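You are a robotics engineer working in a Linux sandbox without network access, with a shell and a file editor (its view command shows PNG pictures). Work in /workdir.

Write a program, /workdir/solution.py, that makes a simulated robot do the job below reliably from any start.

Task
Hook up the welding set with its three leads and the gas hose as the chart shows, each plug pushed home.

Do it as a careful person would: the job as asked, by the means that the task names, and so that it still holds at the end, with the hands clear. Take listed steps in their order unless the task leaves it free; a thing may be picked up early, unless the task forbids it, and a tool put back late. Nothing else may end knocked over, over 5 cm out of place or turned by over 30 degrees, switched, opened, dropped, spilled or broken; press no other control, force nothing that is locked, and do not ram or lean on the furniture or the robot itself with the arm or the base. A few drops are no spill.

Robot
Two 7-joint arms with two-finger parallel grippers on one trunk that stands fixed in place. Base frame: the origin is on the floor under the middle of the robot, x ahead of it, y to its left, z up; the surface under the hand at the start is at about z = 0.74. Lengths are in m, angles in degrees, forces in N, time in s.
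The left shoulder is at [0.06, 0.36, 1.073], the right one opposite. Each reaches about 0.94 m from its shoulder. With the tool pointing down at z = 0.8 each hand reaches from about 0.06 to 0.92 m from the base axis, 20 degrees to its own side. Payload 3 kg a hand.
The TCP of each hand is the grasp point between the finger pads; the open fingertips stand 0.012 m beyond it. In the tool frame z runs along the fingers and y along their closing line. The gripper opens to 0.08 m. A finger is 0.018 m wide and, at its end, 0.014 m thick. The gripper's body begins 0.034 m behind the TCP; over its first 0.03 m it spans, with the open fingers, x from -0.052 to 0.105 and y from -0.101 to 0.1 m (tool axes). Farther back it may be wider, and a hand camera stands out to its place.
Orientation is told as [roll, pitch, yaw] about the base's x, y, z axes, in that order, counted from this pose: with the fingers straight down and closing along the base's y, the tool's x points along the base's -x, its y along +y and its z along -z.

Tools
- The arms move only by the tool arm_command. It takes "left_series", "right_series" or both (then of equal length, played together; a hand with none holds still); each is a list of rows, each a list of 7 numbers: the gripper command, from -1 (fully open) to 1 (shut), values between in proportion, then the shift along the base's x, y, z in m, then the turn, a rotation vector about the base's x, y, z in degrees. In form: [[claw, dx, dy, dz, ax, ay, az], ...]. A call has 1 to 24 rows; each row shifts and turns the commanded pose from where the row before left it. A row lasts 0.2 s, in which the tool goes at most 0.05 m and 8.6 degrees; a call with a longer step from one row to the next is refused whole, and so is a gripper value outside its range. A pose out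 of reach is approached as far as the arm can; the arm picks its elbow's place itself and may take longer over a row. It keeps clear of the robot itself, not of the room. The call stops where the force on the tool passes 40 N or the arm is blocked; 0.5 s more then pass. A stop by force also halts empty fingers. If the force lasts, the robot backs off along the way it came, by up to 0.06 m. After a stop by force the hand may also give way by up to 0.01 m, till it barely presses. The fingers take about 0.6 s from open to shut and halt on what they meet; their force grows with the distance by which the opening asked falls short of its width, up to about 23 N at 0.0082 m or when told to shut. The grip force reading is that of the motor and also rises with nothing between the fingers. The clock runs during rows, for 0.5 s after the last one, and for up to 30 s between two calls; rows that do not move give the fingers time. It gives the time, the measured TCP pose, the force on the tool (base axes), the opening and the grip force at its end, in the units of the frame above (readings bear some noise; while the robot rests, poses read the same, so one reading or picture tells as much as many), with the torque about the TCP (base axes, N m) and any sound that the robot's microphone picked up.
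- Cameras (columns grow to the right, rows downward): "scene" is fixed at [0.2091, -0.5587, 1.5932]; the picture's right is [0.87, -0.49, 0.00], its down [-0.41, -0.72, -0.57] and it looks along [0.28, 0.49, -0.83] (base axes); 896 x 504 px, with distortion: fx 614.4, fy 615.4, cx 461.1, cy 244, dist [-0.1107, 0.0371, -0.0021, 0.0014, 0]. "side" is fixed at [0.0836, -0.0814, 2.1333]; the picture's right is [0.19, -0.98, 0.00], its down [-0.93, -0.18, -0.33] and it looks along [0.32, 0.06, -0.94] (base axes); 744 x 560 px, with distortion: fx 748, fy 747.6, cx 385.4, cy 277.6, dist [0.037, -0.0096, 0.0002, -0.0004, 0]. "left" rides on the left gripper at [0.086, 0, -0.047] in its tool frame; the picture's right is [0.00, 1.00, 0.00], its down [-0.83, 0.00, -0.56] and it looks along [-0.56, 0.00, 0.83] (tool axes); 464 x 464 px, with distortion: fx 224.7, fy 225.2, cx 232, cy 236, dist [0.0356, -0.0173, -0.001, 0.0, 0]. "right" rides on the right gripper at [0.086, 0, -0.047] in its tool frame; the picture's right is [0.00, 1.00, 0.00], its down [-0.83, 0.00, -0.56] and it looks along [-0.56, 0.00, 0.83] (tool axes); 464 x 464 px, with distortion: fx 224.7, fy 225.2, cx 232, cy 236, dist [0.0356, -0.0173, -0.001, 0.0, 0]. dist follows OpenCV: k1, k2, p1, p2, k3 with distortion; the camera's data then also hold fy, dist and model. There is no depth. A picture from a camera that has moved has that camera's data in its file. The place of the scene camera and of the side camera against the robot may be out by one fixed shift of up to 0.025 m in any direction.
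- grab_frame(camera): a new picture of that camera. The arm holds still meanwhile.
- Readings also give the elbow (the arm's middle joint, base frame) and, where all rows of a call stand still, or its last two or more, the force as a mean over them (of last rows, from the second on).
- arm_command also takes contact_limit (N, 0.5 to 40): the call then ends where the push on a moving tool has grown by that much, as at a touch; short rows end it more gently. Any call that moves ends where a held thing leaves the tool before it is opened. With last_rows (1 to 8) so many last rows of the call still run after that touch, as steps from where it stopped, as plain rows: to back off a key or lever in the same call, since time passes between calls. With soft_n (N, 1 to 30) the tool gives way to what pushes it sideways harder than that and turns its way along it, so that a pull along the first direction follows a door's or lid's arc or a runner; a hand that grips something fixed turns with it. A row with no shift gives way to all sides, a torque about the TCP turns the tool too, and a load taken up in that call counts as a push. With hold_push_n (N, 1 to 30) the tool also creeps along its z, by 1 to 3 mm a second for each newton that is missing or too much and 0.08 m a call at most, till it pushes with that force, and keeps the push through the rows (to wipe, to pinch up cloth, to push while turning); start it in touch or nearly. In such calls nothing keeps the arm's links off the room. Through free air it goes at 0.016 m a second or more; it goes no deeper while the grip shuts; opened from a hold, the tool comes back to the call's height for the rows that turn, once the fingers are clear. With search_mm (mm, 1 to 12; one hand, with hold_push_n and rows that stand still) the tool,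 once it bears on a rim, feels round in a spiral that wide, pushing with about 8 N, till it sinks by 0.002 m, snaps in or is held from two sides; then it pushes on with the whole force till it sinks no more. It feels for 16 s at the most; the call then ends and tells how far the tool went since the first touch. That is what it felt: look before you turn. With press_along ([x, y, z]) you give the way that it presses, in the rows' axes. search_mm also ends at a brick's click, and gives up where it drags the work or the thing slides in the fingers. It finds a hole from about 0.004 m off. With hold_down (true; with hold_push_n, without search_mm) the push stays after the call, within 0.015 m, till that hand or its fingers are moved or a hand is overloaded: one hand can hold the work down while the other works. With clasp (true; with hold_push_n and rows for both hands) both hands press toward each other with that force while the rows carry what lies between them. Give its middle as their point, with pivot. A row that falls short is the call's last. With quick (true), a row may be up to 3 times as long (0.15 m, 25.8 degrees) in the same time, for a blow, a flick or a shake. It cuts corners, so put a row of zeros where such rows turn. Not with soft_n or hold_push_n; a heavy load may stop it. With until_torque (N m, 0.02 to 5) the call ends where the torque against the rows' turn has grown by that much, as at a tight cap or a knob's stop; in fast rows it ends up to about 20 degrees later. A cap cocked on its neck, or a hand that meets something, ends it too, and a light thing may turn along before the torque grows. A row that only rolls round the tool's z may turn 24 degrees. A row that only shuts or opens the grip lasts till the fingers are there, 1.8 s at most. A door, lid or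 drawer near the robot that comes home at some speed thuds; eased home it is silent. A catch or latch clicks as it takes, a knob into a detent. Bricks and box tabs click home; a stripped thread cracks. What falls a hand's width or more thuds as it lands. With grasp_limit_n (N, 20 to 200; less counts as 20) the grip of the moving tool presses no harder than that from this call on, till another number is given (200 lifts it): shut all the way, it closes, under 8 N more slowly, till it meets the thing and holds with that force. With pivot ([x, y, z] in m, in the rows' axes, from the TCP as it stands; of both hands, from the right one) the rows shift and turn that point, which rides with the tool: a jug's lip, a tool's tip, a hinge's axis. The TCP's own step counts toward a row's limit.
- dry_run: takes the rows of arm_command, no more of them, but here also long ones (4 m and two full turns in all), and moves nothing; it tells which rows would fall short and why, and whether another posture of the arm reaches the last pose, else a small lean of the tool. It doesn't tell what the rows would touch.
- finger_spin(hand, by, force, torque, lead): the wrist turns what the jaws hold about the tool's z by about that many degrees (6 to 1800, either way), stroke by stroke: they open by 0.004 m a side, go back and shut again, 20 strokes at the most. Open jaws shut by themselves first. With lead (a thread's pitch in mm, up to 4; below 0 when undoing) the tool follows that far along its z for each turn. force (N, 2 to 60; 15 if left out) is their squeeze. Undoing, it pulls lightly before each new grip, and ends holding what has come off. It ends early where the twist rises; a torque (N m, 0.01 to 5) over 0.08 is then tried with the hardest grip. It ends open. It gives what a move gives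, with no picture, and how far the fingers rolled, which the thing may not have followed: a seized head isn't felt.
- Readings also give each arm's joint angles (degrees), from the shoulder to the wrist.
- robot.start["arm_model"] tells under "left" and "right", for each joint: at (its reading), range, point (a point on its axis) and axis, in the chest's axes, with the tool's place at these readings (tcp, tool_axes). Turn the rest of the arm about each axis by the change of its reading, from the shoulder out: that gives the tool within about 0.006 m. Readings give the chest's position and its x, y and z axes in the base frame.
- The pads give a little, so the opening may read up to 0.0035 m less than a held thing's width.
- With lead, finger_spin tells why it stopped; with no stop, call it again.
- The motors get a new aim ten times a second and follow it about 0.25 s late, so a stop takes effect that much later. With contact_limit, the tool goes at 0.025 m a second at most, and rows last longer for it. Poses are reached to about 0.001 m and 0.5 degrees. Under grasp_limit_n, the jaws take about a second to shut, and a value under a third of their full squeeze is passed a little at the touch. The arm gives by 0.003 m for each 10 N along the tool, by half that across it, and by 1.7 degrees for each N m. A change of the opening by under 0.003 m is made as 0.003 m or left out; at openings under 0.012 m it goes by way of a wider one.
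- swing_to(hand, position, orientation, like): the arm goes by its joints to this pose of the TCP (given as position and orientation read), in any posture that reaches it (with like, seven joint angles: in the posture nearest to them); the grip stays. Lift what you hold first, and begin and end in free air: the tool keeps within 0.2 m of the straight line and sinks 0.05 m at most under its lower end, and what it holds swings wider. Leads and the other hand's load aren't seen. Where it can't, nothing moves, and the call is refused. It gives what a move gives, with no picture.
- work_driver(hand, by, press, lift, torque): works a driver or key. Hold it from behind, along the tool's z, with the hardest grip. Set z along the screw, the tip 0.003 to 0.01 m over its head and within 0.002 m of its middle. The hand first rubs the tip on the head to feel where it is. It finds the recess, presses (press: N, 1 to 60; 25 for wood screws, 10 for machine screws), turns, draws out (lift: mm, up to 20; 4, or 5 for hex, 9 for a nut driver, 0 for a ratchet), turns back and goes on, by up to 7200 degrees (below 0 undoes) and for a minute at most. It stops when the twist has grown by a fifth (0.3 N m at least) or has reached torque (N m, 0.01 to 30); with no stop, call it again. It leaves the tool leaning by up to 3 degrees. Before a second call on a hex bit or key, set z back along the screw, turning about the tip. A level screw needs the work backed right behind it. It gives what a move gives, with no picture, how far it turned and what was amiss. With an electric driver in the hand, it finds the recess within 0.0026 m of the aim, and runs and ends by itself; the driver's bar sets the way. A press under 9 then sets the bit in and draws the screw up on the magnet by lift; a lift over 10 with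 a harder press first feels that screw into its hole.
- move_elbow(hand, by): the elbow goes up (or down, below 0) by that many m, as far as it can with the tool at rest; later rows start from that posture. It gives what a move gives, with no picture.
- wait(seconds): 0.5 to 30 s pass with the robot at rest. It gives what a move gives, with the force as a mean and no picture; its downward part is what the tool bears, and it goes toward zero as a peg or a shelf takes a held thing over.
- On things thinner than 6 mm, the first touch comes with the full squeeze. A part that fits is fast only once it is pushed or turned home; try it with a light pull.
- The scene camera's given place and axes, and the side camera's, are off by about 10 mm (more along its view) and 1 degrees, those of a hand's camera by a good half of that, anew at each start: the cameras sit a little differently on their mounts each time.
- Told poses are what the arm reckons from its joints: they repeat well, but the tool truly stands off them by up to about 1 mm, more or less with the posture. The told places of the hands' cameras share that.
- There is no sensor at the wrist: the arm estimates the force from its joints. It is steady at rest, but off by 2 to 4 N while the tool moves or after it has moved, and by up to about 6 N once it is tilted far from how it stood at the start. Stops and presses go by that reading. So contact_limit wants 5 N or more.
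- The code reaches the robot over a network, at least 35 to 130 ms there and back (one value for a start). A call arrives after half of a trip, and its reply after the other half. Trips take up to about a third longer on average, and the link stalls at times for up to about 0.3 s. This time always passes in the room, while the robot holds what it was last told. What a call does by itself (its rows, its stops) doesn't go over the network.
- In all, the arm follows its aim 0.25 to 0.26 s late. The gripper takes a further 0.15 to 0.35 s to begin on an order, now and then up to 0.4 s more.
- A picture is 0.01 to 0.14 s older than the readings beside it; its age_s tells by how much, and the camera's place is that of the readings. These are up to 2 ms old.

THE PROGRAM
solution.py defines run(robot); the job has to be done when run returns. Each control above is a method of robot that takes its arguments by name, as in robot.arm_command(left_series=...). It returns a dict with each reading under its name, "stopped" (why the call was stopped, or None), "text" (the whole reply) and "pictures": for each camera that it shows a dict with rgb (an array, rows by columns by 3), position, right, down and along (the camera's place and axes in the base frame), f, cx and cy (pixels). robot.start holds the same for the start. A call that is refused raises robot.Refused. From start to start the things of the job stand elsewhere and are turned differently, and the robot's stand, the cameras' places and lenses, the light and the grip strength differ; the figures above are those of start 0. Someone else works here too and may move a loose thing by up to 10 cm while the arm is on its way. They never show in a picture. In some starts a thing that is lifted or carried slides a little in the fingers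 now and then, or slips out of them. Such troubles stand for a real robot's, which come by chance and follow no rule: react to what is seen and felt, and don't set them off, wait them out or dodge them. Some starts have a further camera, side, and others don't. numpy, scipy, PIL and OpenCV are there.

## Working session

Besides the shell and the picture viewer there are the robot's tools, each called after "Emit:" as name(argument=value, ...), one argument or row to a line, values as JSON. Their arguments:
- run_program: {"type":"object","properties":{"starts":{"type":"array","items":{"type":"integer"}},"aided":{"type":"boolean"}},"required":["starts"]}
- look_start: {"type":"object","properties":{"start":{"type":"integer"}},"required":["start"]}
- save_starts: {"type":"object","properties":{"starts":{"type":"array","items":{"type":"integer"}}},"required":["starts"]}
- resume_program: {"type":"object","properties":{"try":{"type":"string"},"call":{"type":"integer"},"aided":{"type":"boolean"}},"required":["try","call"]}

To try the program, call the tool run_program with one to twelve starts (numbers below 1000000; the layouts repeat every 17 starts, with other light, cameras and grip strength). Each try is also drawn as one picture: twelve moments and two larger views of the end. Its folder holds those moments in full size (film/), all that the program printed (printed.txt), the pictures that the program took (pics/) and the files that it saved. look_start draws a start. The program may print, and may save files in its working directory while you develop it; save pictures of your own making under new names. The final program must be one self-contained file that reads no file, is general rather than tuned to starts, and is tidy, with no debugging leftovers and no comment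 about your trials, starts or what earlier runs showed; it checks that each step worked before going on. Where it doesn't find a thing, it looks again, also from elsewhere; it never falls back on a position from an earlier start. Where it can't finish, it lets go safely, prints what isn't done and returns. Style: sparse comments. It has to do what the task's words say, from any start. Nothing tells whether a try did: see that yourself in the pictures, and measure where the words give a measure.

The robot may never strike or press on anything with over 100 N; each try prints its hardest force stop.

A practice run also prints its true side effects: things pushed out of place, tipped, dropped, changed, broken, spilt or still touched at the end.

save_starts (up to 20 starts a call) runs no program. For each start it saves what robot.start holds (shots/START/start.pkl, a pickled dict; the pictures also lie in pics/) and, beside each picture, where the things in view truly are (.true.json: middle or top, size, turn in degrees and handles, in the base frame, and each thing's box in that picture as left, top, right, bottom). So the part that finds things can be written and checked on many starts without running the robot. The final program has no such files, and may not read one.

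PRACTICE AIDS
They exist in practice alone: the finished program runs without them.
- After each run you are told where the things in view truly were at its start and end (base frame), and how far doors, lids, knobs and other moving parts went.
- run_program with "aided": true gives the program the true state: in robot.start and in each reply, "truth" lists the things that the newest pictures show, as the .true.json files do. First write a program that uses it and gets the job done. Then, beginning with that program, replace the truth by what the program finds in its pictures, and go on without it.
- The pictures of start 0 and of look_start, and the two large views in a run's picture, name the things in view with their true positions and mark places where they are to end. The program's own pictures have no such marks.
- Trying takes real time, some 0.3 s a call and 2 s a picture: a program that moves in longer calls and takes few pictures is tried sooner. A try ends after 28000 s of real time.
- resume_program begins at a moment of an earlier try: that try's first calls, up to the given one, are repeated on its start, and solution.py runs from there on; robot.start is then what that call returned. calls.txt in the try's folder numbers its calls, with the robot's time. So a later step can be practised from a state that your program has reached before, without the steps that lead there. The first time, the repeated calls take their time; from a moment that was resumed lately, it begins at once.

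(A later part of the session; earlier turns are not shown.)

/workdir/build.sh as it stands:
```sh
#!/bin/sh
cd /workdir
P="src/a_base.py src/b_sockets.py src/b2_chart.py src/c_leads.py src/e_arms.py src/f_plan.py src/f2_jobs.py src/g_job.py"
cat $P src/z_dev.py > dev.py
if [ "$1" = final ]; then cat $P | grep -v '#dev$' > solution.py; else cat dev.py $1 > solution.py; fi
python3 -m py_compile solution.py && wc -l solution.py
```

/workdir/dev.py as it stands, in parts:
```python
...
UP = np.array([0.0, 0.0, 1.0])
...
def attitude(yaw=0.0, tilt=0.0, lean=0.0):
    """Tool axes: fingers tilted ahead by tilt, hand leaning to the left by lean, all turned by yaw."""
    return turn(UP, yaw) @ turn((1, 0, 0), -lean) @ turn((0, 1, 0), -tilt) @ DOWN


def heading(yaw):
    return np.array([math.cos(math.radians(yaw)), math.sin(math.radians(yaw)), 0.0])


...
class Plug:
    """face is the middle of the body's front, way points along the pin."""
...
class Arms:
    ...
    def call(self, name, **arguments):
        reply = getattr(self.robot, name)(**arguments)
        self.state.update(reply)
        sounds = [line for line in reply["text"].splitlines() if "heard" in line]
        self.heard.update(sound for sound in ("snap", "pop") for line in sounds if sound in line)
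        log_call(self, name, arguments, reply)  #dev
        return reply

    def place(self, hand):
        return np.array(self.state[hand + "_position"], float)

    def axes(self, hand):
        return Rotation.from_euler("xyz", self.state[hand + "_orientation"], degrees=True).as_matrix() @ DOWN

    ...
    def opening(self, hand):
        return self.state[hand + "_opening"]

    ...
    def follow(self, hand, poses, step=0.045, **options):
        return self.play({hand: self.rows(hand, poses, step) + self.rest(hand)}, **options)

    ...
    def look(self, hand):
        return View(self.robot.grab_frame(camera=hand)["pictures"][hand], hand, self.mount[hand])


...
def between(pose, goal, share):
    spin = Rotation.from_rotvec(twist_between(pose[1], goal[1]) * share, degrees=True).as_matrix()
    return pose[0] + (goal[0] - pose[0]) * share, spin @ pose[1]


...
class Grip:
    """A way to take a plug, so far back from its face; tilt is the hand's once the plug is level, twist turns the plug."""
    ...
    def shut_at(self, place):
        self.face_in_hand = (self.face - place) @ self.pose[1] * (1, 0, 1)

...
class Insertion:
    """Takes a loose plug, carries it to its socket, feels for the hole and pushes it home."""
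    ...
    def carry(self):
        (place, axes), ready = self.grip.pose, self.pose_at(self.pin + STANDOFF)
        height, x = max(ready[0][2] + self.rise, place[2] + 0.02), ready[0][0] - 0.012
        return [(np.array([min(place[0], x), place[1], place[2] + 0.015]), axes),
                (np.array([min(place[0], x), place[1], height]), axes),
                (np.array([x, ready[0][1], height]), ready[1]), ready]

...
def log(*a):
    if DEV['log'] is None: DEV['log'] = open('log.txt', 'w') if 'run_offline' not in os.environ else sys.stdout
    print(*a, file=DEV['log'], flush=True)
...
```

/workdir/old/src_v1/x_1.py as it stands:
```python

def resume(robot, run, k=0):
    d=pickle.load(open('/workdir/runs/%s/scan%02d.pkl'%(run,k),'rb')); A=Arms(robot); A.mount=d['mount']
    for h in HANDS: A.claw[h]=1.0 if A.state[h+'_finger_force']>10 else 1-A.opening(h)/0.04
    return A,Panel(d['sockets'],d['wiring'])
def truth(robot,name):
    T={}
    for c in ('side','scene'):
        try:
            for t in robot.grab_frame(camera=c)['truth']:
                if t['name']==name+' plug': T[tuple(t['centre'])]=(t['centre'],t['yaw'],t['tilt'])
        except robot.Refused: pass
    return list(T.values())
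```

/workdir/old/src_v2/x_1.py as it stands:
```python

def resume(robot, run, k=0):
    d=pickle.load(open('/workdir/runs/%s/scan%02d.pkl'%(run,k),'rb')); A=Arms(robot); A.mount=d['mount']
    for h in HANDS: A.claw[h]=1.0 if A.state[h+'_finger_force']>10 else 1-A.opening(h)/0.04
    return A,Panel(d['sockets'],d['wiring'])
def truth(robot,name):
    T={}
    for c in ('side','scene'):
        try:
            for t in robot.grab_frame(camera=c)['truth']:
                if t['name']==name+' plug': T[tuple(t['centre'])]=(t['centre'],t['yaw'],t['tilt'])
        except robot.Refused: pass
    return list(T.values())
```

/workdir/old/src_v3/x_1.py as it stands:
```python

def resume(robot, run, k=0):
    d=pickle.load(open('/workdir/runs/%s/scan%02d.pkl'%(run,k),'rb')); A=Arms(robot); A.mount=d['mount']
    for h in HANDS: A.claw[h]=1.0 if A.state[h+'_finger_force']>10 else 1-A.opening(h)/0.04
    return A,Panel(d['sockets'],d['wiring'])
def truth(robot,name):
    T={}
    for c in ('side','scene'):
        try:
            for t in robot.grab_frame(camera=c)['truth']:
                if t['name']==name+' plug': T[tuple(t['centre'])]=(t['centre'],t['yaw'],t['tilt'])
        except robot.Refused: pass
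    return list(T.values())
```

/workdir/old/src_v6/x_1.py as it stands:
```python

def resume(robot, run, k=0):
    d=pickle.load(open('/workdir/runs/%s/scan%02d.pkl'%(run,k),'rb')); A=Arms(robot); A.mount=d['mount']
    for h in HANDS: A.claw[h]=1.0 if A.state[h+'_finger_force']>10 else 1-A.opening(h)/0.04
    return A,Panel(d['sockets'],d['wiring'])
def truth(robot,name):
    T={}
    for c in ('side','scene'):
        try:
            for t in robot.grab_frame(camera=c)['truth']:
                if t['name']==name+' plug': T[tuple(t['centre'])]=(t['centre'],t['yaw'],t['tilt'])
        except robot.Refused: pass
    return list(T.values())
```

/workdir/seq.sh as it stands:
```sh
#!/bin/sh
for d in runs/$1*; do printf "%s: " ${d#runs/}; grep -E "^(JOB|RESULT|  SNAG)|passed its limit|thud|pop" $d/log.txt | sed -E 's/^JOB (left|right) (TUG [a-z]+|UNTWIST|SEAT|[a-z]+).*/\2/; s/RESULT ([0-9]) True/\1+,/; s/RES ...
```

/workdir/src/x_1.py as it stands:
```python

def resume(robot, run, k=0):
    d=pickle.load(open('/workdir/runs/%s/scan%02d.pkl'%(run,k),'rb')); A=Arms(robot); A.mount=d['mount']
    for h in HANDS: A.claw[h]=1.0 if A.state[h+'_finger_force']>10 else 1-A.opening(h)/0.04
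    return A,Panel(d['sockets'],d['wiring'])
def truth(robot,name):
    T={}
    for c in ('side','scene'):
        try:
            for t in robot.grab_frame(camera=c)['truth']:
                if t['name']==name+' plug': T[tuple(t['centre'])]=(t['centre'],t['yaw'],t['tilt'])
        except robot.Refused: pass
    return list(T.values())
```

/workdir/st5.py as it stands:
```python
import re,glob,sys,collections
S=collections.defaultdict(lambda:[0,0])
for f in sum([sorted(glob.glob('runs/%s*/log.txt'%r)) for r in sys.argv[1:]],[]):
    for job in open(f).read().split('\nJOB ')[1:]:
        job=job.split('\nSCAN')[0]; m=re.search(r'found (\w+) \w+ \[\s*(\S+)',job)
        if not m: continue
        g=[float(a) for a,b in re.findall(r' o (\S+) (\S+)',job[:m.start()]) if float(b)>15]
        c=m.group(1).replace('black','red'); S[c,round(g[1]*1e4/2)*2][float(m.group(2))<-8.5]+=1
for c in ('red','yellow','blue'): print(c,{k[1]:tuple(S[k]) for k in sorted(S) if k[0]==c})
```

```bash
cd /workdir && cat src/f2_jobs.py
```

```text
# Jobs: each has a socket that it serves, a cost, a path for the hand and a way to perform it

GRIP_BACKS, GRIP_RISE, STANDOFF = (0.031, 0.034, 0.037), 0.007, 0.007
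CABLE_GAP, YIELD, LUNGE = 0.009, 0.0004, 0.006
TUG_SHIFTS = [length * heading(way) for length in (0.03, 0.055, 0.085) for way in range(0, 360, 30)]


def snagged(arms, hand):
    """The side, along the tool's y, of a finger that has a coloured lead hanging on its pad, or 0."""
    view = arms.look(hand)
    for side in (1, -1):
        pad = grid([0.009], side * (arms.opening(hand) / 2 + np.linspace(0.003, 0.009, 7)), np.linspace(-0.018, 0.002, 21))[0]
        tints = view.sample(view.rgb, arms.place(hand) + pad @ arms.axes(hand).T).astype(float)
        if np.mean(np.ptp(tints, axis=-1) > 0.45 * (tints.max(-1) + 15)) > 0.05:
            log('  SNAG', side)  #dev
            return side
    return 0


def shed(arms, hand, place, axes):
    """Lowers a lead that hangs on a finger to this pose and draws the finger out from under it."""
    for lean in (0, 25, 50):
        side = snagged(arms, hand)
        if not side:
            return
        low, leaning = place + 0.0006 * lean * UP, axes @ turn((1, 0, 0), -side * lean)
        out = low + 0.03 * side * axes[:, 1]
        arms.follow(hand, [(low, axes), (low, leaning), (out, leaning)], 0.02, contact_limit=15)
        arms.follow(hand, [(out + 0.06 * UP, leaning), (out + (-0.01, 0, 0.1), axes)], 0.02, contact_limit=15)


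def leave(arms, hand, width):
    """Lets go and draws the hand back and up, trying other ways out where something holds it."""
    arms.jaws(hand, width)
    if arms.squeeze(hand) > 0.6:
        arms.jaws(hand, 0.07)
    place, axes = backed_off((arms.place(hand), arms.axes(hand)), 0.06)
    for aside in (0, 0.03, -0.03, 0.06, -0.06):
        way_out = place + aside * axes[:, 1]
        if arms.follow(hand, [(way_out, axes), (way_out + 0.03 * UP, axes)], 0.02, contact_limit=15):
            arms.set_jaws(hand, 0.08)
            if arms.follow(hand, [(way_out + (-0.01, 0, 0.1), axes)], 0.02, contact_limit=15):
                break
        arms.jaws(hand, 0.06)
    shed(arms, hand, place, axes)


def descend(arms, hand, pose):
    """Brings the fingers from the hover down to a pose; tells whether they got there."""
    return arms.follow(hand, [backed_off(pose, 0.025)], 0.02, contact_limit=15) and arms.feel(hand, [pose], 0.005, 12)


def push(arms, hand, panel, farthest, hardest, home=math.inf):
    """Pushes ahead ever harder, within these limits; tells whether the plug snapped in or stands firm beyond home."""
    snaps, stroke, aim, firm = arms.heard["snap"], 0.0025 * AHEAD, arms.place(hand)[0], False
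    for _ in range(14):
        place, axes = arms.place(hand), arms.axes(hand)
        if -arms.force(hand)[0] > hardest:
            firm = place[0] > home
            break
        lunged = place + min(aim + stroke[0] - place[0], LUNGE) * AHEAD
        if arms.heard["snap"] > snaps or place[0] > farthest or panel.room((lunged, axes)) < 0.001:
            break
        aim += stroke[0]
        if not arms.nudge(hand, stroke, 0.001):
            return place[0] > home or arms.heard["snap"] > snaps
    arms.nudge(hand, min(arms.place(hand)[0] - aim, 0) * AHEAD, 0.004)
    return firm or arms.heard["snap"] > snaps


def ease(arms, hand, unloaded):
    """Gives way sideways and up or down until the hand bears about the same as when it was free."""
    for _ in range(3):
        load = (arms.force(hand) - unloaded) * (0, 1, 1)
        if np.linalg.norm(load) > 3:
            arms.nudge(hand, load * YIELD, 0.002)


class Seating:
    """Pushes a plug that sticks in its socket home from behind, with the fingers round the cable."""
    manner = None

    def __init__(self, socket, tilt, panel):
        self.socket, self.tilt, self.panel = socket, tilt, panel
        self.width = 2 * PLUG_RADIUS[panel.wiring[socket]] + 0.008
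        self.behind = (panel.sockets[socket] + (-0.068, 0, 0.005), attitude(0, tilt))
        self.last = (panel.sockets[socket] + (-0.044, 0, 0.005), self.behind[1])

    def path(self):
        return approach(self.behind) + [self.behind, self.last]

    def press(self, arms, hand, hardest, home=math.inf):
        arms.jaws(hand, CABLE_GAP)
        if arms.opening(hand) > CABLE_GAP + 0.006:
            return False
        arms.follow(hand, [between(self.behind, self.last, 0.3)], 0.003, contact_limit=8)
        return push(arms, hand, self.panel, self.last[0][0], hardest, home)

    def perform(self, arms, hand):
        arms.set_jaws(hand, self.width)
        home = (arms.follow(hand, approach(self.behind)) and descend(arms, hand, self.behind)
                and self.press(arms, hand, 35, self.behind[0][0] + 0.0125))
        leave(arms, hand, self.width + 0.006)
        return home


class Grip:
    """A way to take a plug, so far back from its face; tilt is the hand's once the plug is level, twist turns the plug."""

    def __init__(self, plug, back, tilt, twist, play, panel):
        self.back = back  #dev
        self.plug, self.tilt, self.twist = plug, tilt, twist
        self.width = 2 * PLUG_RADIUS[plug.colour] + play + 0.035 * abs(math.sin(math.radians(twist)))
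        axes, level = attitude(plug.yaw + twist, tilt + plug.pitch), attitude(plug.yaw + twist, plug.pitch)
        way, up = -level[:, 0], -level[:, 2]
        axis_point = plug.face - back * plug.way
        self.pose = (axis_point + up * max(GRIP_RISE, (panel.lowest(axes) - axis_point[2]) / up[2]), axes)
        self.face = axis_point + back * way
        self.shut_at(self.pose[0])

    def shut_at(self, place):
        self.face_in_hand = (self.face - place) @ self.pose[1] * (1, 0, 1)

    def holding(self, face):
        """The hand's pose that has the plug level, pointing ahead, with its face here."""
        axes = attitude(0, self.tilt)
        return face - axes @ self.face_in_hand, axes


class Insertion:
    """Takes a loose plug, carries it to its socket, feels for the hole and pushes it home."""
    manner = None

    def __init__(self, grip, socket, panel):
        self.grip, self.socket, self.tilt, self.panel = grip, socket, grip.tilt, panel
        self.pin = PIN_LENGTH[grip.plug.colour]
        self.seating = Seating(socket, grip.tilt, panel)
        self.rise = 0.003

    def pose_at(self, distance):
        return self.grip.holding(self.panel.sockets[self.socket] - distance * AHEAD)

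    def carry(self):
        (place, axes), ready = self.grip.pose, self.pose_at(self.pin + STANDOFF)
        height, x = max(ready[0][2] + self.rise, place[2] + 0.02), ready[0][0] - 0.012
        return [(np.array([min(place[0], x), place[1], place[2] + 0.015]), axes),
                (np.array([min(place[0], x), place[1], height]), axes),
                (np.array([x, ready[0][1], height]), ready[1]), ready]

    def clear_of(self, points):
        """Carries the plug over the leads that stand in its way."""
        if crowding_along(points, *self.carry()[1:3], 0.025) > 0.8:
            self.rise = 0.034

    def path(self):
        return approach(self.grip.pose) + [self.grip.pose] + self.carry() + [self.pose_at(0), self.seating.behind]

    def holds(self, arms, hand):
        return abs(arms.opening(hand) - 2 * PLUG_RADIUS[self.grip.plug.colour] + 0.0005) < 0.003

    def take(self, arms, hand):
        """Checks from close by that the plug still lies there, and grips it."""
        grip = self.grip
        arms.set_jaws(hand, grip.width)
        if not (arms.follow(hand, approach(grip.pose)) and shows_plug(paint(arms.look(hand), self.panel), grip.plug)
                and descend(arms, hand, grip.pose)):
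            return False
        arms.jaws(hand, 0)
        grip.shut_at(arms.place(hand))
        return self.holds(arms, hand)

    def find_hole(self, arms, hand):
        """Feels for the socket with the pin and slides it in as far as it goes easily."""
        arms.follow(hand, [self.pose_at(self.pin + 0.003)], 0.004, contact_limit=8)
        sank = not arms.play({hand: arms.rest(hand, 3)}, hold_push_n=8, search_mm=5, press_along=AHEAD.tolist())
        log('  found', self.grip.plug.colour, hand, ((arms.place(hand) - self.pose_at(0)[0]) * 1000).round(1))  #dev
        short = self.pose_at(0)[0][0] - arms.place(hand)[0]
        return self.holds(arms, hand) and -0.002 < short < (self.pin - 0.004 if sank else 0.007)

    def push_home(self, arms, hand):
        if push(arms, hand, self.panel, self.pose_at(0)[0][0], 20):
            return True
        log('  from behind')  #dev
        arms.jaws(hand, self.seating.width + 0.006)
        return arms.feel(hand, [self.seating.behind], 0.005, 12) and self.seating.press(arms, hand, 32)

    def put_back(self, arms, hand):
        """Lays the held plug back about where it lay."""
        lifted, raised = self.carry()[:2]
        place, axes = arms.place(hand), arms.axes(hand)
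        clear = (np.array([min(place[0], self.carry()[2][0][0]), *place[1:]]), axes)
        arms.follow(hand, [clear, (np.array([*clear[0][:2], raised[0][2]]), axes), raised], 0.02, contact_limit=15)
        arms.follow(hand, [(np.array([*arms.place(hand)[:2], lifted[0][2] - 0.012]), arms.axes(hand))], 0.005, contact_limit=7)

    def perform(self, arms, hand):
        home, snaps = False, arms.heard["snap"]
        if self.take(arms, hand):
            arrived, unloaded = arms.feel(hand, self.carry(), 0.02, 15), arms.force(hand)
            if arrived and self.holds(arms, hand) and self.find_hole(arms, hand) or arms.heard["snap"] > snaps:
                ease(arms, hand, unloaded)
                home = arms.heard["snap"] > snaps or self.push_home(arms, hand)
            elif self.holds(arms, hand):
                self.put_back(arms, hand)
        leave(arms, hand, max(arms.opening(hand), self.seating.width + 0.006))
        return home


class Tug:
    """Draws a plug by its cable to where it can be taken or out of another's way, lifted by so much."""
    width = 0.022

    def __init__(self, socket, plug, pose, tilt, shift, spin, panel, lift=0.003):
        self.socket, self.pose, self.tilt, self.shift, self.spun = socket, pose, tilt, shift, turn(UP, spin)
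        self.manner = (socket, plug.colour, round(yaw_of(shift) / 60) % 6)
        rest = panel.bench + PLUG_RADIUS[plug.colour]
        self.moved = Plug(plug.colour, np.array([*self.moves(plug.face)[:2], rest]), heading(plug.yaw + spin))
        lifted, axes = pose[0] + lift * UP, self.spun @ pose[1]
        self.drawn = [(lifted, pose[1]), (lifted + shift, axes)]
        if lift > 0.01:
            self.drawn.append((np.array([*(pose[0] + shift)[:2], panel.lowest(axes) + 0.012]), axes))

    def moves(self, points):
        return self.pose[0] + self.shift + (points - self.pose[0]) @ self.spun.T

    def path(self):
        return approach(self.pose) + [self.pose] + self.drawn + [backed_off(self.drawn[-1], 0.06)]

    def perform(self, arms, hand):
        arms.set_jaws(hand, self.width)
        if arms.follow(hand, approach(self.pose)) and descend(arms, hand, self.pose):
            arms.jaws(hand, 0)
            if arms.opening(hand) > CABLE_RADIUS:
                arms.follow(hand, self.drawn, 0.01, contact_limit=10)
        leave(arms, hand, max(arms.opening(hand), self.width))
        return False


class Untwist(Tug):
    """Lifts a plug and swings it about the place where its cable is pinned, over the lead that it is twisted with."""

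    def __init__(self, socket, grip, lower, pivot, spin, panel):
        place, axes = grip.pose
        super().__init__(socket, grip.plug, grip.pose, grip.tilt, turn(UP, spin) @ (place - pivot) - (place - pivot), spin, panel)
        self.width, self.manner = grip.width, (Untwist, grip.plug.colour, lower.colour)
        self.drawn = [(place + 0.03 * UP, axes)] + [(place + self.shift + lift * UP, self.spun @ axes) for lift in (0.03, 0.002)]


# Planning

def capped(cost):
    return cost if cost < 1 else 1 + 0.8 * math.log(cost)


class Planner:
    """Lists what can be done next in a scene; tried counts the earlier jobs that left a socket undone."""

    def __init__(self, scene, panel, tried):
        self.scene, self.panel, self.filled, self.tried = scene, panel, scene.plugged, tried
        self.done = [colour for colour, span in panel.spans.items() if self.filled.issuperset(span)]
        self.targets = {plug: self.socket_for(plug) for plug in scene.loose}

    def socket_for(self, plug):
        sockets = [k for k in self.panel.spans[plug.colour] if k not in self.filled]
        mates = [other.middle[1] for other in self.scene.loose if other.colour == plug.colour and other is not plug]
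        return sockets[0] if plug.middle[1] > (mates[0] if mates else self.scene.points[plug.colour][:, 1].mean()) else sockets[-1]

    def waits(self, socket):
        """A lead must be in before those that it encloses, or it would get hooked under them."""
        return any(self.panel.encloses(colour, socket) for colour in COLOURS if colour not in self.done)

    def fenced(self, plug, socket):
        """Whether a plug lies inside a plugged lead's loop while its socket is outside."""
        return any(self.panel.in_loop(colour, plug.middle) and not self.panel.encloses(colour, socket) for colour in self.done)

    def twist_cost(self, plug):
        """An untwisted lead lies under the other one and goes after it, or they would be twisted anew."""
        return 3.0 * any(self.tried[Untwist, plug.colour, colour] for colour in COLOURS if colour not in self.done)

    def order_cost(self, plug, socket):
        """A begun lead is finished first, and a lead goes after those whose plugs it would cover."""
        panel, (left, right) = self.panel, self.panel.spans[plug.colour]
        if left in self.filled or right in self.filled:
            return -0.6
        covered = sum(panel.in_loop(plug.colour, other.face - GRIP_BACKS[0] * other.way, 0.035) for other, its_socket in self.targets.items()
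                      if other.colour != plug.colour and not panel.encloses(plug.colour, its_socket))
        outward = (panel.sockets[socket, 1] - plug.face[1]) * (1 if socket == left else -1)
        return 0.5 * covered - 2.0 * np.clip(outward, -0.15, 0.15) - 0.1 * (right - left)

    def insertions(self, plug, socket):
        panel, points, jobs = self.panel, self.scene.around(plug), []
        for tilt, twist in itertools.product((28, 23, 18, 12), (0, -10, 10, -20, 20)):
            options = []
            for back, play in itertools.product(GRIP_BACKS, (0.02, 0.008)):
                job = Insertion(Grip(plug, back, tilt, twist, play, panel), socket, panel)
                if panel.room(job.grip.pose) > 0.002 and panel.room(job.pose_at(0)) > 0.001:
                    crowded = capped(covering(points, plug) + crowding(points, job.grip.pose, job.grip.width))
                    job.cost = (crowded + (0.4 + 0.3 * crowded) * self.tried[Insertion, socket] + 2.0 * self.fenced(plug, socket)
                                + 0.015 * (28 - tilt) + 30 * (back - GRIP_BACKS[0]) + 0.002 * twist ** 2 + 15 * (0.02 - play)
                                + 0.15 * (panel.room(job.pose_at(-0.004)) < 0.001))
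                    options.append(job)
            jobs += sorted(options, key=lambda job: job.cost)[:1]
        for job in jobs:
            job.clear_of(self.scene.others(plug.colour))
        return jobs

    def place_cost(self, plug, socket, points):
        """How badly a plug would lie among these points for being taken and plugged in."""
        grip, points = Grip(plug, GRIP_BACKS[0], 25, 0, 0.03, self.panel), near(points, plug.middle, 0.13)
        off = plug.face - self.panel.sockets[socket] + 0.06 * AHEAD
        return (capped(0.7 * (crowding(points, grip.pose, grip.width) + covering(points, plug))) + 2.0 * self.fenced(plug, socket)
                + 3.0 * (self.panel.room(grip.pose) < 0.01) + 4.0 * np.linalg.norm(off[:2]) + (plug.yaw / 70) ** 2)

    def stays(self, plug, moved):
        """Whether a plug would stay put: its lead springs back when drawn wide from its other socket."""
        anchors = [self.panel.sockets[k, 1] for k in self.panel.spans[plug.colour] if k in self.filled]
        return all(abs(moved.middle[1] - y) < max(abs(plug.middle[1] - y), 0.13) for y in anchors)

    def cable_grips(self, trail):
        """Poses for taking a cable along its trail, each with its number of steps back and its tilt."""
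        for (lever, (spot, way)), tilt in itertools.product(list(enumerate(trail))[1::2], (0, 20)):
            axes = attitude((yaw_of(way) + 90) % 180 - 90, tilt)
            place = spot - 0.009 * axes[:, 2]
            pose = (np.array([*place[:2], max(place[2], self.panel.lowest(axes))]), axes)
            if self.panel.room(pose) > 0.003 and spot[0] > self.panel.x - BENCH_DEPTH:
                yield lever, pose, tilt

    def tugs(self, plug, wanted):
        """Tugs on a plug's cable that make the wanted plug, be it this one or a neighbour, easier to take."""
        panel, socket, jobs = self.panel, self.targets[wanted], []
        end, rest = self.scene.points[plug.colour][self.scene.on_end(plug)], self.scene.around(plug)
        raised = rest[rest[:, 2] > panel.bench + 0.02]
        about = self.scene.around(wanted, plug)
        before = self.place_cost(wanted, socket, self.scene.around(wanted)) + 0.2 * self.tried[Insertion, socket]
        spins = {0.0, round(float(np.clip(-plug.yaw, -30, 30)), -1)}
        lift = 0.03 if plug.middle[2] > panel.bench + PLUG_RADIUS[plug.colour] + 0.008 else 0.003
        trail = self.scene.cable(plug)
        for lever, pose, tilt in self.cable_grips(trail):
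            cost = crowding(rest, pose, Tug.width) + 0.02 * lever
            if cost > 4:
                continue
            options = []
            for shift, spin in itertools.product(TUG_SHIFTS, spins):
                job = Tug(socket, plug, pose, tilt, shift, spin, panel, lift)
                job.source = plug  #dev
                moved, way_gone = job.moved, (job.moved.middle - plug.middle) * (1, 1, 0)
                if panel.room(job.drawn[-1]) < 0.003 or moved.face[0] < panel.x - 0.22:
                    continue
                after = own = self.place_cost(moved, self.targets[plug], rest)
                if plug is not wanted:
                    after = self.place_cost(wanted, socket, np.concatenate([about, job.moves(end)]))
                futile = after > before - 0.3 or not self.stays(plug, moved)
                swept = sum(len(near(rest, plug.middle + share * way_gone, 0.015)) for share in (0.4, 0.7))
                job.cost = (0.9 + cost + after + 0.4 * own * (plug is not wanted) + 2.5 * futile
                            + 0.4 * self.tried[Tug, socket] + 0.6 * self.tried[job.manner]
                            + capped(swept / 300) + 1.2 * lever * abs(np.cross(way_gone, trail[lever][1])[2])
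                            + crowding_along(raised, *job.drawn[:2], 0.012))
                options.append(job)
            jobs += sorted(options, key=lambda job: job.cost)[:2]
        return jobs

    def untwists(self, upper, lower, pivot):
        panel, rest, jobs = self.panel, self.scene.around(upper), []
        apart = (yaw_of(lower.middle - pivot) - yaw_of(upper.middle - pivot) + 180) % 360 - 180
        for back, tilt, play, beyond in itertools.product((0.022, 0.012), (25, 15, 5), (0.02, 0.008), range(12, 40, 4)):
            grip = Grip(upper, back, tilt, 0, play, panel)
            job = Untwist(self.targets[upper], grip, lower, pivot, apart + math.copysign(beyond, apart), panel)
            job.source = upper  #dev
            if min(panel.room(pose) for pose in [job.pose] + job.drawn) > 0.003:
                clearance = min(np.linalg.norm(rest - spot, axis=1).min() for spot in (job.moved.face, job.moved.middle))
                job.cost = (capped(crowding(rest, job.pose, job.width)) - 15 * (play + back) - 40 * min(clearance, 0.045)
                            - 0.01 * beyond - 1.0 + 2.5 * self.tried[job.manner])
                jobs.append(job)
        return jobs

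    def draws(self, plug, socket):
        """Tugs on the far part of a lead that draw its trapped end out of where it is."""
        panel, jobs = self.panel, []
        mates = [other for other in self.scene.loose if other.colour == plug.colour and other is not plug]
        anchors = [Plug(plug.colour, panel.sockets[k], AHEAD) for k in panel.spans[plug.colour] if k in self.filled]
        for mate in mates + anchors:
            trail, rest = self.scene.cable(mate, 28), self.scene.others(plug.colour)
            for lever, pose, tilt in self.cable_grips(trail[:-2]):
                for shift in TUG_SHIFTS:
                    job = Tug(socket, plug, pose, tilt, shift * 1.3, 0.0, panel)
                    job.source = plug  #dev
                    goal = job.drawn[-1][0]
                    gain = np.linalg.norm(goal - trail[-1][0]) - np.linalg.norm(pose[0] - trail[-1][0])
                    slack = 0.009 * lever + PLUG_LENGTH - np.linalg.norm(goal - mate.face)
                    if gain > 0.04 and slack > 0 and panel.room(job.drawn[-1]) > 0.003 and goal[0] > panel.x - 0.25:
                        job.cost = (6.0 - 15 * gain + 8 * slack + crowding(rest, pose, Tug.width)
                                    + 0.4 * self.tried[Tug, socket] + 0.6 * self.tried[job.manner])
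                        jobs.append(job)
        return sorted(jobs, key=lambda job: job.cost)[:10]

    def seatings(self, socket):
        jobs = [Seating(socket, tilt, self.panel) for tilt in (28, 23, 18)]
        for job in jobs:
            job.cost = -1.0 + 0.03 * (28 - job.tilt) + self.tried[Seating, socket]
        return jobs

    def jobs(self, unseated):
        jobs = [job for socket in unseated for job in self.seatings(socket)]
        for twist in self.scene.twists():
            jobs += self.untwists(*twist)
        for plug, socket in self.targets.items():
            if self.waits(socket):
                continue
            options = self.insertions(plug, socket)
            if min((job.cost for job in options), default=math.inf) > 1.2:
                for other in self.targets:
                    if other is plug or np.linalg.norm(other.middle - plug.middle) < 0.12:
                        options += self.tugs(other, plug)
            if min((job.cost for job in options), default=math.inf) > 4.5:
                options += self.draws(plug, socket)
            for job in options:
                job.cost += self.order_cost(plug, socket) + self.twist_cost(plug)
            jobs += options
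        return jobs
```

```bash
cd /workdir && ./seq.sh 040 && python3 st5.py 036 037 040 2>&1 | tail -30; grep -n "t47[0-9]\.\|t46[0-9]\." runs/040_start87/log.txt | head -30; awk '$0 ~ /47[0-9]\./' runs/040_start87/calls.txt | head
```

```text
040_start105: UNTWIST 4-, red 5+, red 2+, blue 7+, blue 6+, black 0+, black 1+, TUG yellow 3-, TUG yellow 3-, TUG yellow 4-, yellow 4+, yellow 3+, 
040_start152: UNTWIST 4-, red 5+, red 2+, black 0+, black 1-, black 1+, blue 7+, blue 6+, yellow 3+, TUG yellow 4-, yellow 4+, 
040_start68: red 5+, red 2+, black 1-, black 0+, blue 6+, blue 7+, black 1-, yellow 3+, black 1+, TUG yellow 4-, yellow 4+, 
040_start72: red 5+, black 0-, black 1+, black 0+, blue 6+, blue 7+, TUG yellow 2-, red STOP41 N 2-, SEAT 2+, yellow 3-, yellow 3+, yellow 4+, 
040_start74: red 5+, red 2+, blue 6+, blue 7+, black 1+, black 0+, yellow 4+, yellow 3+, 
040_start75: red 5+, red 2+, blue 6+, blue 7+, black 0+, black 1+, yellow 4+, yellow 3+, 
040_start77: red 5+, blue 7+, blue 6+, black 0+, red 2+, black 1-, black 1-, SEAT 1+, TUG yellow 3-, yellow 3+, TUG yellow 4-, yellow 4+, 
040_start79: red 5+, red 2+, black 1+, black 0-, black 0-, yellow 3+, blue 6+, blue 7+, black 0+, TUG yellow 4-, yellow 4-, TUG yellow 4-, yellow 4+, 
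040_start81: red 5+, red 2+, black 0+, black 1-, blue 6+, blue 7+, black 1+, yellow 3+, TUG yellow 4-, yellow 4+, 
040_start87: blue 7+, blue 6-, blue 6+, red 5-, red 5+, red 2-, black 0+, black 1+, red 2-, red 2-, TUG red 2-, red 2-, TUG red 2-, TUG red 2-, red 2-, SEAT 2+, yellow 4-, SEAT 4+, yellow 3+, 
red {192: (5, 0), 194: (11, 0), 196: (31, 2), 198: (8, 1), 200: (6, 0), 202: (3, 2), 204: (10, 4), 206: (2, 2), 208: (4, 1), 210: (0, 1)}
yellow {184: (24, 1), 186: (4, 0), 188: (6, 0), 192: (4, 0), 196: (3, 0)}
blue {156: (12, 1), 158: (13, 0), 160: (6, 0), 162: (1, 0), 164: (4, 1)}
227:     t460.0 l [ 0.4774 -0.0216  0.8157] [-0.2, -27.8, 33.5] F [-2.6, 1.9, 1.5] o 0.0397 0.0  
229:     t463.2 l [ 0.4915 -0.0119  0.7809] [0.3, -27.9, 33.3] F [-1.3, -0.6, -0.6] o 0.0397 0.1  
230:     t465.1 l [ 0.5026 -0.0048  0.7579] [-0.1, -28.1, 33.6] F [-2.0, -0.6, 0.0] o 0.0397 0.1  
231:     t466.9 l [ 0.5025 -0.0048  0.7579] [-0.1, -28.0, 33.6] F [-1.9, -0.6, -0.4] o 0.0206 34.2  
232:     t472.9 l [0.525  0.0694 0.7984] [0.0, -27.8, 0.0] F [-3.1, 0.0, -1.4] o 0.0206 33.5  
233:     t473.9 l [0.528  0.0687 0.7983] [0.2, -28.3, 0.2] F [-2.9, 0.3, -1.8] o 0.0206 33.8  
252 472.9 s arm_command
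253 473.9 s arm_command
```

```bash
cd /workdir && sed -n 218,250p runs/040_start87/log.txt | cut -c1-220; cat t_pin.py; cat src/x_2.py
```

```text
   loose red [0.5284 0.0123 0.7511] y33 p0.0 q0.91
   loose yellow [ 0.4658 -0.1909  0.7506] y-32 p0.0 q0.75
   loose yellow [ 0.5219 -0.1043  0.7506] y-33 p0.0 q0.74
   opt red [0.5284 0.0123 0.7511] y33 p0.0 q0.91->2 cost -0.60 tilt 28 b31 twist 0 w 0.040 rise 0.003
   opt black [0.4287 0.1497 0.7511] y9 p0.0 q0.87->0 cost -0.31 tilt 28 b31 twist 0 w 0.040 rise 0.003
   opt black [ 0.4278 -0.0249  0.7511] y-19 p0.0 q0.83->1 cost 1.20 tilt 28 b37 twist 0 w 0.040 rise 0.003
   dry left []
   dry left []
JOB left red [0.5284 0.0123 0.7511] y33 p0.0 q0.91->2 cost -0.60 tilt 28 b31 twist 0 w 0.040 rise 0.003
     t460.0 l [ 0.4774 -0.0216  0.8157] [-0.2, -27.8, 33.5] F [-2.6, 1.9, 1.5] o 0.0397 0.0  
  close 0.70
     t463.2 l [ 0.4915 -0.0119  0.7809] [0.3, -27.9, 33.3] F [-1.3, -0.6, -0.6] o 0.0397 0.1  
     t465.1 l [ 0.5026 -0.0048  0.7579] [-0.1, -28.1, 33.6] F [-2.0, -0.6, 0.0] o 0.0397 0.1  
     t466.9 l [ 0.5025 -0.0048  0.7579] [-0.1, -28.0, 33.6] F [-1.9, -0.6, -0.4] o 0.0206 34.2  
     t472.9 l [0.525  0.0694 0.7984] [0.0, -27.8, 0.0] F [-3.1, 0.0, -1.4] o 0.0206 33.5  
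     t473.9 l [0.528  0.0687 0.7983] [0.2, -28.3, 0.2] F [-2.9, 0.3, -1.8] o 0.0206 33.8  
     t491.4 l [0.5348 0.074  0.7995] [-0.4, -27.9, 0.3] F [-12.0, -1.5, -6.7] o 0.0197 33.8  ['the left tool went since the first touch: [0.0018, 0.0054, 0.002]']
  found red left [-10.5   4.5   1.2]
     t496.5 l [ 0.5051 -0.005   0.8035] [-0.3, -28.7, 33.2] F [-1.6, -0.1, -1.4] o 0.0197 33.9  
     t499.0 l [ 0.5055 -0.0052  0.7609] [-0.3, -28.5, 33.2] F [-2.7, 0.6, 1.1] o 0.0197 34.3  
     t500.6 l [ 0.5055 -0.0052  0.7609] [-0.3, -28.5, 33.2] F [-3.2, 0.7, 0.8] o 0.0338 0.0  
     t504.9 l [ 0.4817 -0.0203  0.8436] [-0.3, -28.5, 33.2] F [-0.6, -0.2, -0.4] o 0.0338 0.1  
RESULT 2 False
SCAN 6 t 527.7 plugged [5, 6, 7]
   loose black [0.4287 0.1503 0.7511] y11 p0.0 q0.86
   loose black [ 0.4272 -0.0245  0.7511] y-19 p0.0 q0.82
   loose red [0.5342 0.0097 0.7511] y33 p0.0 q0.86
   loose yellow [ 0.4655 -0.191   0.7506] y-32 p0.0 q0.76
   loose yellow [ 0.522  -0.1037  0.7506] y-32 p0.0 q0.73
   opt black [0.4287 0.1503 0.7511] y11 p0.0 q0.86->0 cost -0.31 tilt 28 b31 twist 0 w 0.040 rise 0.003
   opt red [0.5342 0.0097 0.7511] y33 p0.0 q0.86->2 cost -0.20 tilt 28 b31 twist 0 w 0.040 rise 0.003
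   opt black [ 0.4272 -0.0245  0.7511] y-19 p0.0 q0.82->1 cost 1.15 tilt 28 b37 twist 0 w 0.040 rise 0.003
   dry left ["row 6, 7, 8, 9 (row 6: the arm would meet the robot's body; short by 0.126 m and 8.0 degrees; another posture of the arm reaches the last pose)"]
import off, dev as M, numpy as np, sys
for a in sys.argv[1:]:
    run,k=a.split(':'); V,P,_=off.scan(M,run,int(k)); sc=M.Scene(V,P)
    pins={p:sc.pinned(p) for p in sc.loose}
    print(a,[(p.colour,round(float(p.face[1]),2),c,int(s)) for p,(c,s,_) in pins.items() if c], 'TWIST' if list(sc.twists()) else '', flush=True)
def run(robot):
    global log_call
    A,P=resume(robot,'014_start6'); h='left'; lc=log_call
    home=np.array([0.6389,0.1206,0.7979]); R=attitude(0,28)
    for dy,dz,mm in ((0,0,6),(3,-3,6),(-2,-7,6),(0,3,8),(4,0,8)):
        log('TRY',dy,dz); o=np.array([0,dy,dz])/1000
        A.follow(h,[(home+o-[0.017,0,0],R)],0.004)
        A.play({h:A.rest(h,3)},hold_push_n=8,search_mm=mm,press_along=[1,0,0])
        log(truth(robot,'red'))
        if A.snaps: break
        A.follow(h,[(A.place(h)*[0,1,1]+[home[0]-0.019,0,0],R)],0.004)
    log(A.state['text'])
```

```bash
cd /workdir && cat > /tmp/x.py <<'EOF'
exec(open('/workdir/src/x_1.py').read())
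def run(robot):
    A,P=resume(robot,'040_start87',5); s=P.sockets[2]
    log('socket',s, 'tcp',A.place('left'), A.state['left_orientation'])
    for c in ('side','scene'):
        try:
            for t in robot.grab_frame(camera=c)['truth']:
                if 'red' in t['name']: log(c,t)
        except robot.Refused: pass
    A.look('left')
    A.follow('right',[(s+(-.06,-.2,.25),attitude(45,10)),(s+(-.04,-.14,.15),attitude(90,25))])
    v=A.look('right')
    pickle.dump(dict(v=(v.rgb,v.place,v.axes,v.lens),s=s,tcp=A.place('left'),ax=A.axes('left')),open('v.pkl','wb'))
EOF
./build.sh /tmp/x.py
```

```text
1309 solution.py
```

Emit:
resume_program(
  try="040_start87",
  call=253,
  aided=true,
)

```text
start 87: the program ran to its end; ended at 478 s after 5 calls; force stops 0; side effects: ws red a is still touched; picture: runs/041_start87/film.png
truly, at the start (base frame, m): black lead middle [0.306, 0.087, 0.746]; black plug middle [0.413, 0.147, 0.75], turned -86.0 degrees; black plug middle [0.42, 0.043, 0.75], turned -86.0 degrees; red lead middle [0.421, 0.092, 0.765]; red plug middle [0.532, 0.14, 0.75], turned -93.0 degrees; red plug middle [0.526, 0.036, 0.75], turned -93.0 degrees; yellow lead middle [0.385, -0.081, 0.745]; yellow plug middle [0.506, -0.096, 0.75], turned -123.0 degrees; yellow plug middle [0.45, -0.184, 0.75], turned -123.0 degrees; blue hose middle [0.392, -0.29, 0.745]; blue plug middle [0.508, -0.247, 0.748], turned -94.0 degrees; blue plug middle [0.5, -0.35, 0.748], turned -94.0 degrees
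truly, at the end (base frame, m): black lead middle [0.305, 0.069, 0.746]; black plug middle [0.413, 0.147, 0.75], turned -81.0 degrees; black plug middle [0.412, -0.022, 0.75], turned -108.0 degrees; red lead middle [0.456, -0.052, 0.794]; red plug middle [0.542, 0.069, 0.794], turned -92.0 degrees; red plug middle [0.561, -0.169, 0.79], turned -92.0 degrees; yellow lead middle [0.385, -0.081, 0.745]; yellow plug middle [0.506, -0.096, 0.75], turned -123.0 degrees; yellow plug middle [0.45, -0.184, 0.75], turned -123.0 degrees; blue hose middle [0.451, -0.293, 0.777]; blue plug middle [0.562, -0.233, 0.79], turned -90.0 degrees; blue plug middle [0.561, -0.355, 0.79], turned -90.0 degrees
```

```bash
cd /workdir && cat runs/041_start87/log.txt | cut -c1-400; ls runs/041_start87 runs/041_start87/pics
```

```text
socket [0.5763 0.0695 0.7915] tcp [0.5281 0.0687 0.7982] [0.2, -28.3, 0.2]
side {'name': 'red lead', 'centre': [0.456, -0.052, 0.794], 'corners': [[0.439, 0.035, 0.791], [0.454, -0.138, 0.798], [0.534, -0.168, 0.79], [0.516, 0.069, 0.791]], 'top_z': 0.8}
side {'name': 'red plug', 'centre': [0.542, 0.069, 0.794], 'size': [0.02, 0.02, 0.056], 'yaw': -92.0, 'tilt': 97, 'foot_top_z': [0.778, 0.81]}
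side {'name': 'red plug', 'centre': [0.561, -0.169, 0.79], 'size': [0.02, 0.02, 0.056], 'yaw': -92.0, 'tilt': 90, 'foot_top_z': [0.778, 0.802]}
scene {'name': 'red lead', 'centre': [0.456, -0.052, 0.794], 'corners': [[0.439, 0.035, 0.791], [0.454, -0.138, 0.798], [0.534, -0.168, 0.79], [0.516, 0.069, 0.791]], 'top_z': 0.8}
scene {'name': 'red plug', 'centre': [0.542, 0.069, 0.794], 'size': [0.02, 0.02, 0.056], 'yaw': -92.0, 'tilt': 97, 'foot_top_z': [0.778, 0.81]}
scene {'name': 'red plug', 'centre': [0.561, -0.169, 0.79], 'size': [0.02, 0.02, 0.056], 'yaw': -92.0, 'tilt': 90, 'foot_top_z': [0.778, 0.802]}
runs/041_start87:
calls.txt
film
film.png
log.txt
pics
printed.txt
solution.py
v.pkl

runs/041_start87/pics:
294_side.json
294_side.png
295_scene.json
295_scene.png
296_left.json
296_left.png
298_right.json
298_right.png
```

```bash
cd /workdir && python3 -c "
from PIL import Image
a=Image.open('runs/041_start87/pics/296_left.png').rotate(180).resize((800,800),Image.LANCZOS); b=Image.open('runs/041_start87/pics/298_right.png').rotate(180).resize((800,800),Image.LANCZOS)
m=Image.new('RGB',(1600,800)); m.paste(a,(0,0)); m.paste(b,(800,0)); m.save('v/a.png')"
```

```text
(no output)
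```

View /workdir/v/a.png

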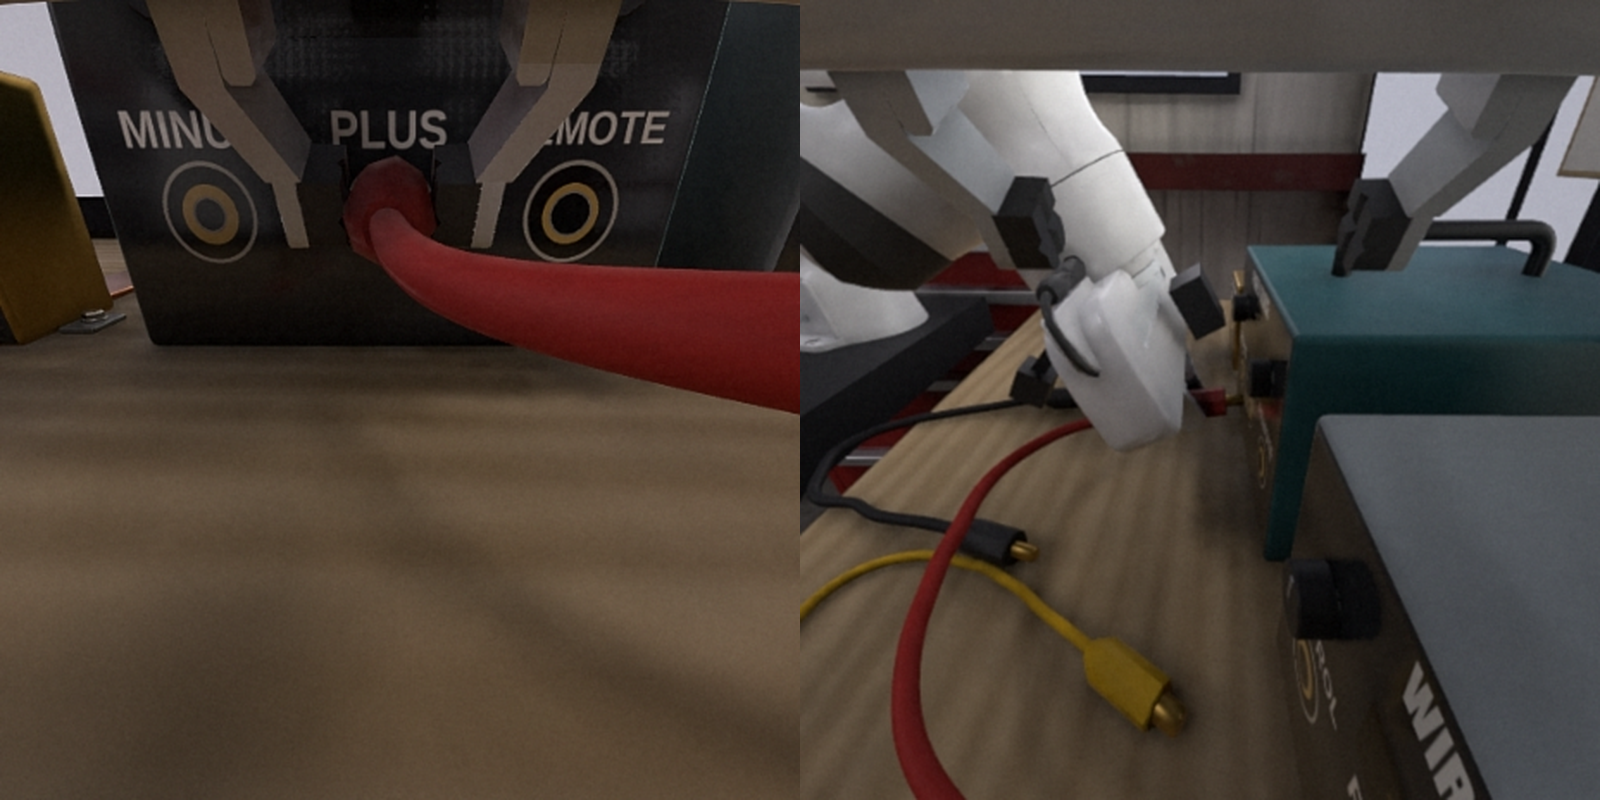

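```bash
cd /workdir; cat st5.py; cat > st6.py <<'EOF'
import sys,glob,re,numpy as np
rows=[]
for run in sys.argv[1:]:
  for f in sorted(glob.glob('runs/%s_start*/log.txt'%run)):
    L=open(f).read().split('\n'); plugged=[]; job=None
    for i,l in enumerate(L):
        if l.startswith('SCAN'): plugged=eval(l.split('plugged')[1])
        if l.startswith('JOB'): job=l
        if l.startswith('  found'):
            c=l.split()[1]; d=[float(x) for x in re.findall(r'-?\d+\.?\d*',l.split('[')[1])]
            o=re.search(r' o ([\d.]+) ([\d.]+)',L[i-2]); k=int(re.search(r'->(\d)',job).group(1))
            mate={0:1,1:0,2:5,5:2,3:4,4:3,6:7,7:6}[k]
            ok='sank' in L[i-1] or d[0]>-7
            m=re.search(r'tilt (\d+) b(\d+) twist (-?\d+)',job)
            rows.append((c,k,mate in plugged,float(o.group(1)),float(o.group(2)),ok,d,int(m.group(1)),int(m.group(2)),f.split('/')[1]))
for c in ('black','red','yellow','blue'):
  flat={'black':.0200,'red':.0200,'yellow':.0189,'blue':.0161}[c]
  for second in (False,True):
    for edge in (False,True):
        R=[r for r in rows if r[0]==c and r[2]==second and (r[3]>flat)==edge]
        if not R: continue
        z=np.array([r[6] for r in R if r[5]])
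        print(c,'2nd' if second else '1st','edge' if edge else 'flat','n',len(R),'fail',sum(not r[5] for r in R),'dz %.1f+-%.1f dy %.1f+-%.1f'%(z[:,2].mean(),z[:,2].std(),z[:,1].mean(),z[:,1].std()) if len(z) else '')
print([ (r[9],r[0],r[1],r[2],r[3],r[4],r[7],r[8]) for r in rows if not r[5]])
EOF
python3 st6.py 030 031 036 037 040
```

```text
import re,glob,sys,collections
S=collections.defaultdict(lambda:[0,0])
for f in sum([sorted(glob.glob('runs/%s*/log.txt'%r)) for r in sys.argv[1:]],[]):
    for job in open(f).read().split('\nJOB ')[1:]:
        job=job.split('\nSCAN')[0]; m=re.search(r'found (\w+) \w+ \[\s*(\S+)',job)
        if not m: continue
        g=[float(a) for a,b in re.findall(r' o (\S+) (\S+)',job[:m.start()]) if float(b)>15]
        c=m.group(1).replace('black','red'); S[c,round(g[1]*1e4/2)*2][float(m.group(2))<-8.5]+=1
for c in ('red','yellow','blue'): print(c,{k[1]:tuple(S[k]) for k in sorted(S) if k[0]==c})
black 1st flat n 38 fail 0 dz -0.2+-0.8 dy 0.7+-1.2
black 2nd flat n 15 fail 0 dz -0.4+-1.0 dy 0.7+-0.9
black 2nd edge n 27 fail 4 dz -0.8+-1.5 dy 0.6+-1.1
red 1st flat n 40 fail 1 dz 0.1+-1.5 dy 0.3+-1.1
red 2nd flat n 22 fail 3 dz -0.5+-1.2 dy -0.5+-0.9
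red 2nd edge n 27 fail 9 dz -1.0+-1.4 dy -0.3+-1.0
yellow 1st flat n 38 fail 0 dz 0.4+-1.8 dy 0.4+-0.9
yellow 2nd flat n 29 fail 0 dz 1.0+-2.4 dy -0.0+-1.3
yellow 2nd edge n 13 fail 1 dz 0.9+-1.4 dy 0.4+-1.0
blue 1st flat n 39 fail 0 dz 0.8+-1.0 dy -0.3+-1.4
blue 2nd flat n 21 fail 0 dz 0.5+-1.4 dy -0.6+-1.5
blue 2nd edge n 15 fail 0 dz 0.0+-0.8 dy 0.1+-0.9
[('030_start36', 'red', 2, True, 0.0208, 29.7, 28, 28), ('030_start36', 'red', 2, True, 0.0208, 30.2, 28, 28), ('030_start48', 'red', 2, True, 0.0196, 31.3, 28, 28), ('031_start101', 'yellow', 4, True, 0.0192, 45.3, 28, 37), ('031_start46', 'red', 2, True, 0.0198, 23.0, 28, 28), ('031_start53', 'red', 2, True, 0.0211, 44.1, 28, 28), ('036_start70', 'red', 2, True, 0.0206, 31.0, 28, 28), ('036_start70', 'red', 2, True, 0.021, 31.1, 28, 28), ('036_start76', 'red', 2, True, 0.0205, 28.0, 28, 28), ('040_start152', 'black', 1, True, 0.0202, 40.1, 28, 37), ('040_start77', 'black', 1, True, 0.0203, 33.5, 28, 37), ('040_start79', 'black', 0, True, 0.0203, 33.7, 28, 31), ('040_start79', 'black', 0, True, 0.0203, 33.9, 23, 31), ('040_start87', 'red', 5, False, 0.0195, 34.0, 28, 31), ('040_start87', 'red', 2, True, 0.0206, 33.8, 28, 31), ('040_start87', 'red', 2, True, 0.0208, 34.0, 28, 31), ('040_start87', 'red', 2, True, 0.0198, 34.2, 23, 37), ('040_start87', 'red', 2, True, 0.0202, 33.8, 23, 37)]
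```

```bash
cd /workdir && sed -n 245,256p runs/040_start87/calls.txt; cat > /tmp/x.py <<'EOF'
exec(open('/workdir/src/x_1.py').read())
def tr(robot,A,tag):
    for t in robot.grab_frame(camera='scene')['truth']:
        if t['name']=='red plug' and t['centre'][1]>-0.1: log(tag,t['centre'],t['yaw'],t['tilt'],'tcp',A.place('left'),A.opening('left'),A.state['time_s'])
    A.look('left')
def run(robot):
    A,P=resume(robot,'040_start87',5); h='left'
    plug=Plug('red',np.array([0.5284,0.0123,0.7511]),heading(33)); g=Grip(plug,0.031,28,0,0.02,P); g.shut_at(A.place(h)); j=Insertion(g,2,P)
    tr(robot,A,'grip')
    c=j.carry()
    for k,p in enumerate([c[0],c[1],between(c[1],c[2],.5),c[2],c[3]]):
        A.follow(h,[p],0.02); tr(robot,A,'carry%d'%k)
    for dz in (0.02,0.04,0):
        A.follow(h,[(c[2][0]+dz*UP,c[2][1])],0.02); tr(robot,A,'up %.2f'%dz)
    A.call('wait',seconds=10); tr(robot,A,'waited')
EOF
./build.sh /tmp/x.py
```

```text
245 455.7 s dry_run
246 455.8 s dry_run
247 460.0 s arm_command
248 460.0 s grab_frame
249 463.2 s arm_command
250 465.1 s arm_command
251 466.9 s arm_command
252 472.9 s arm_command
253 473.9 s arm_command
254 491.4 s arm_command
255 496.5 s arm_command
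256 499.0 s arm_command
1311 solution.py
```

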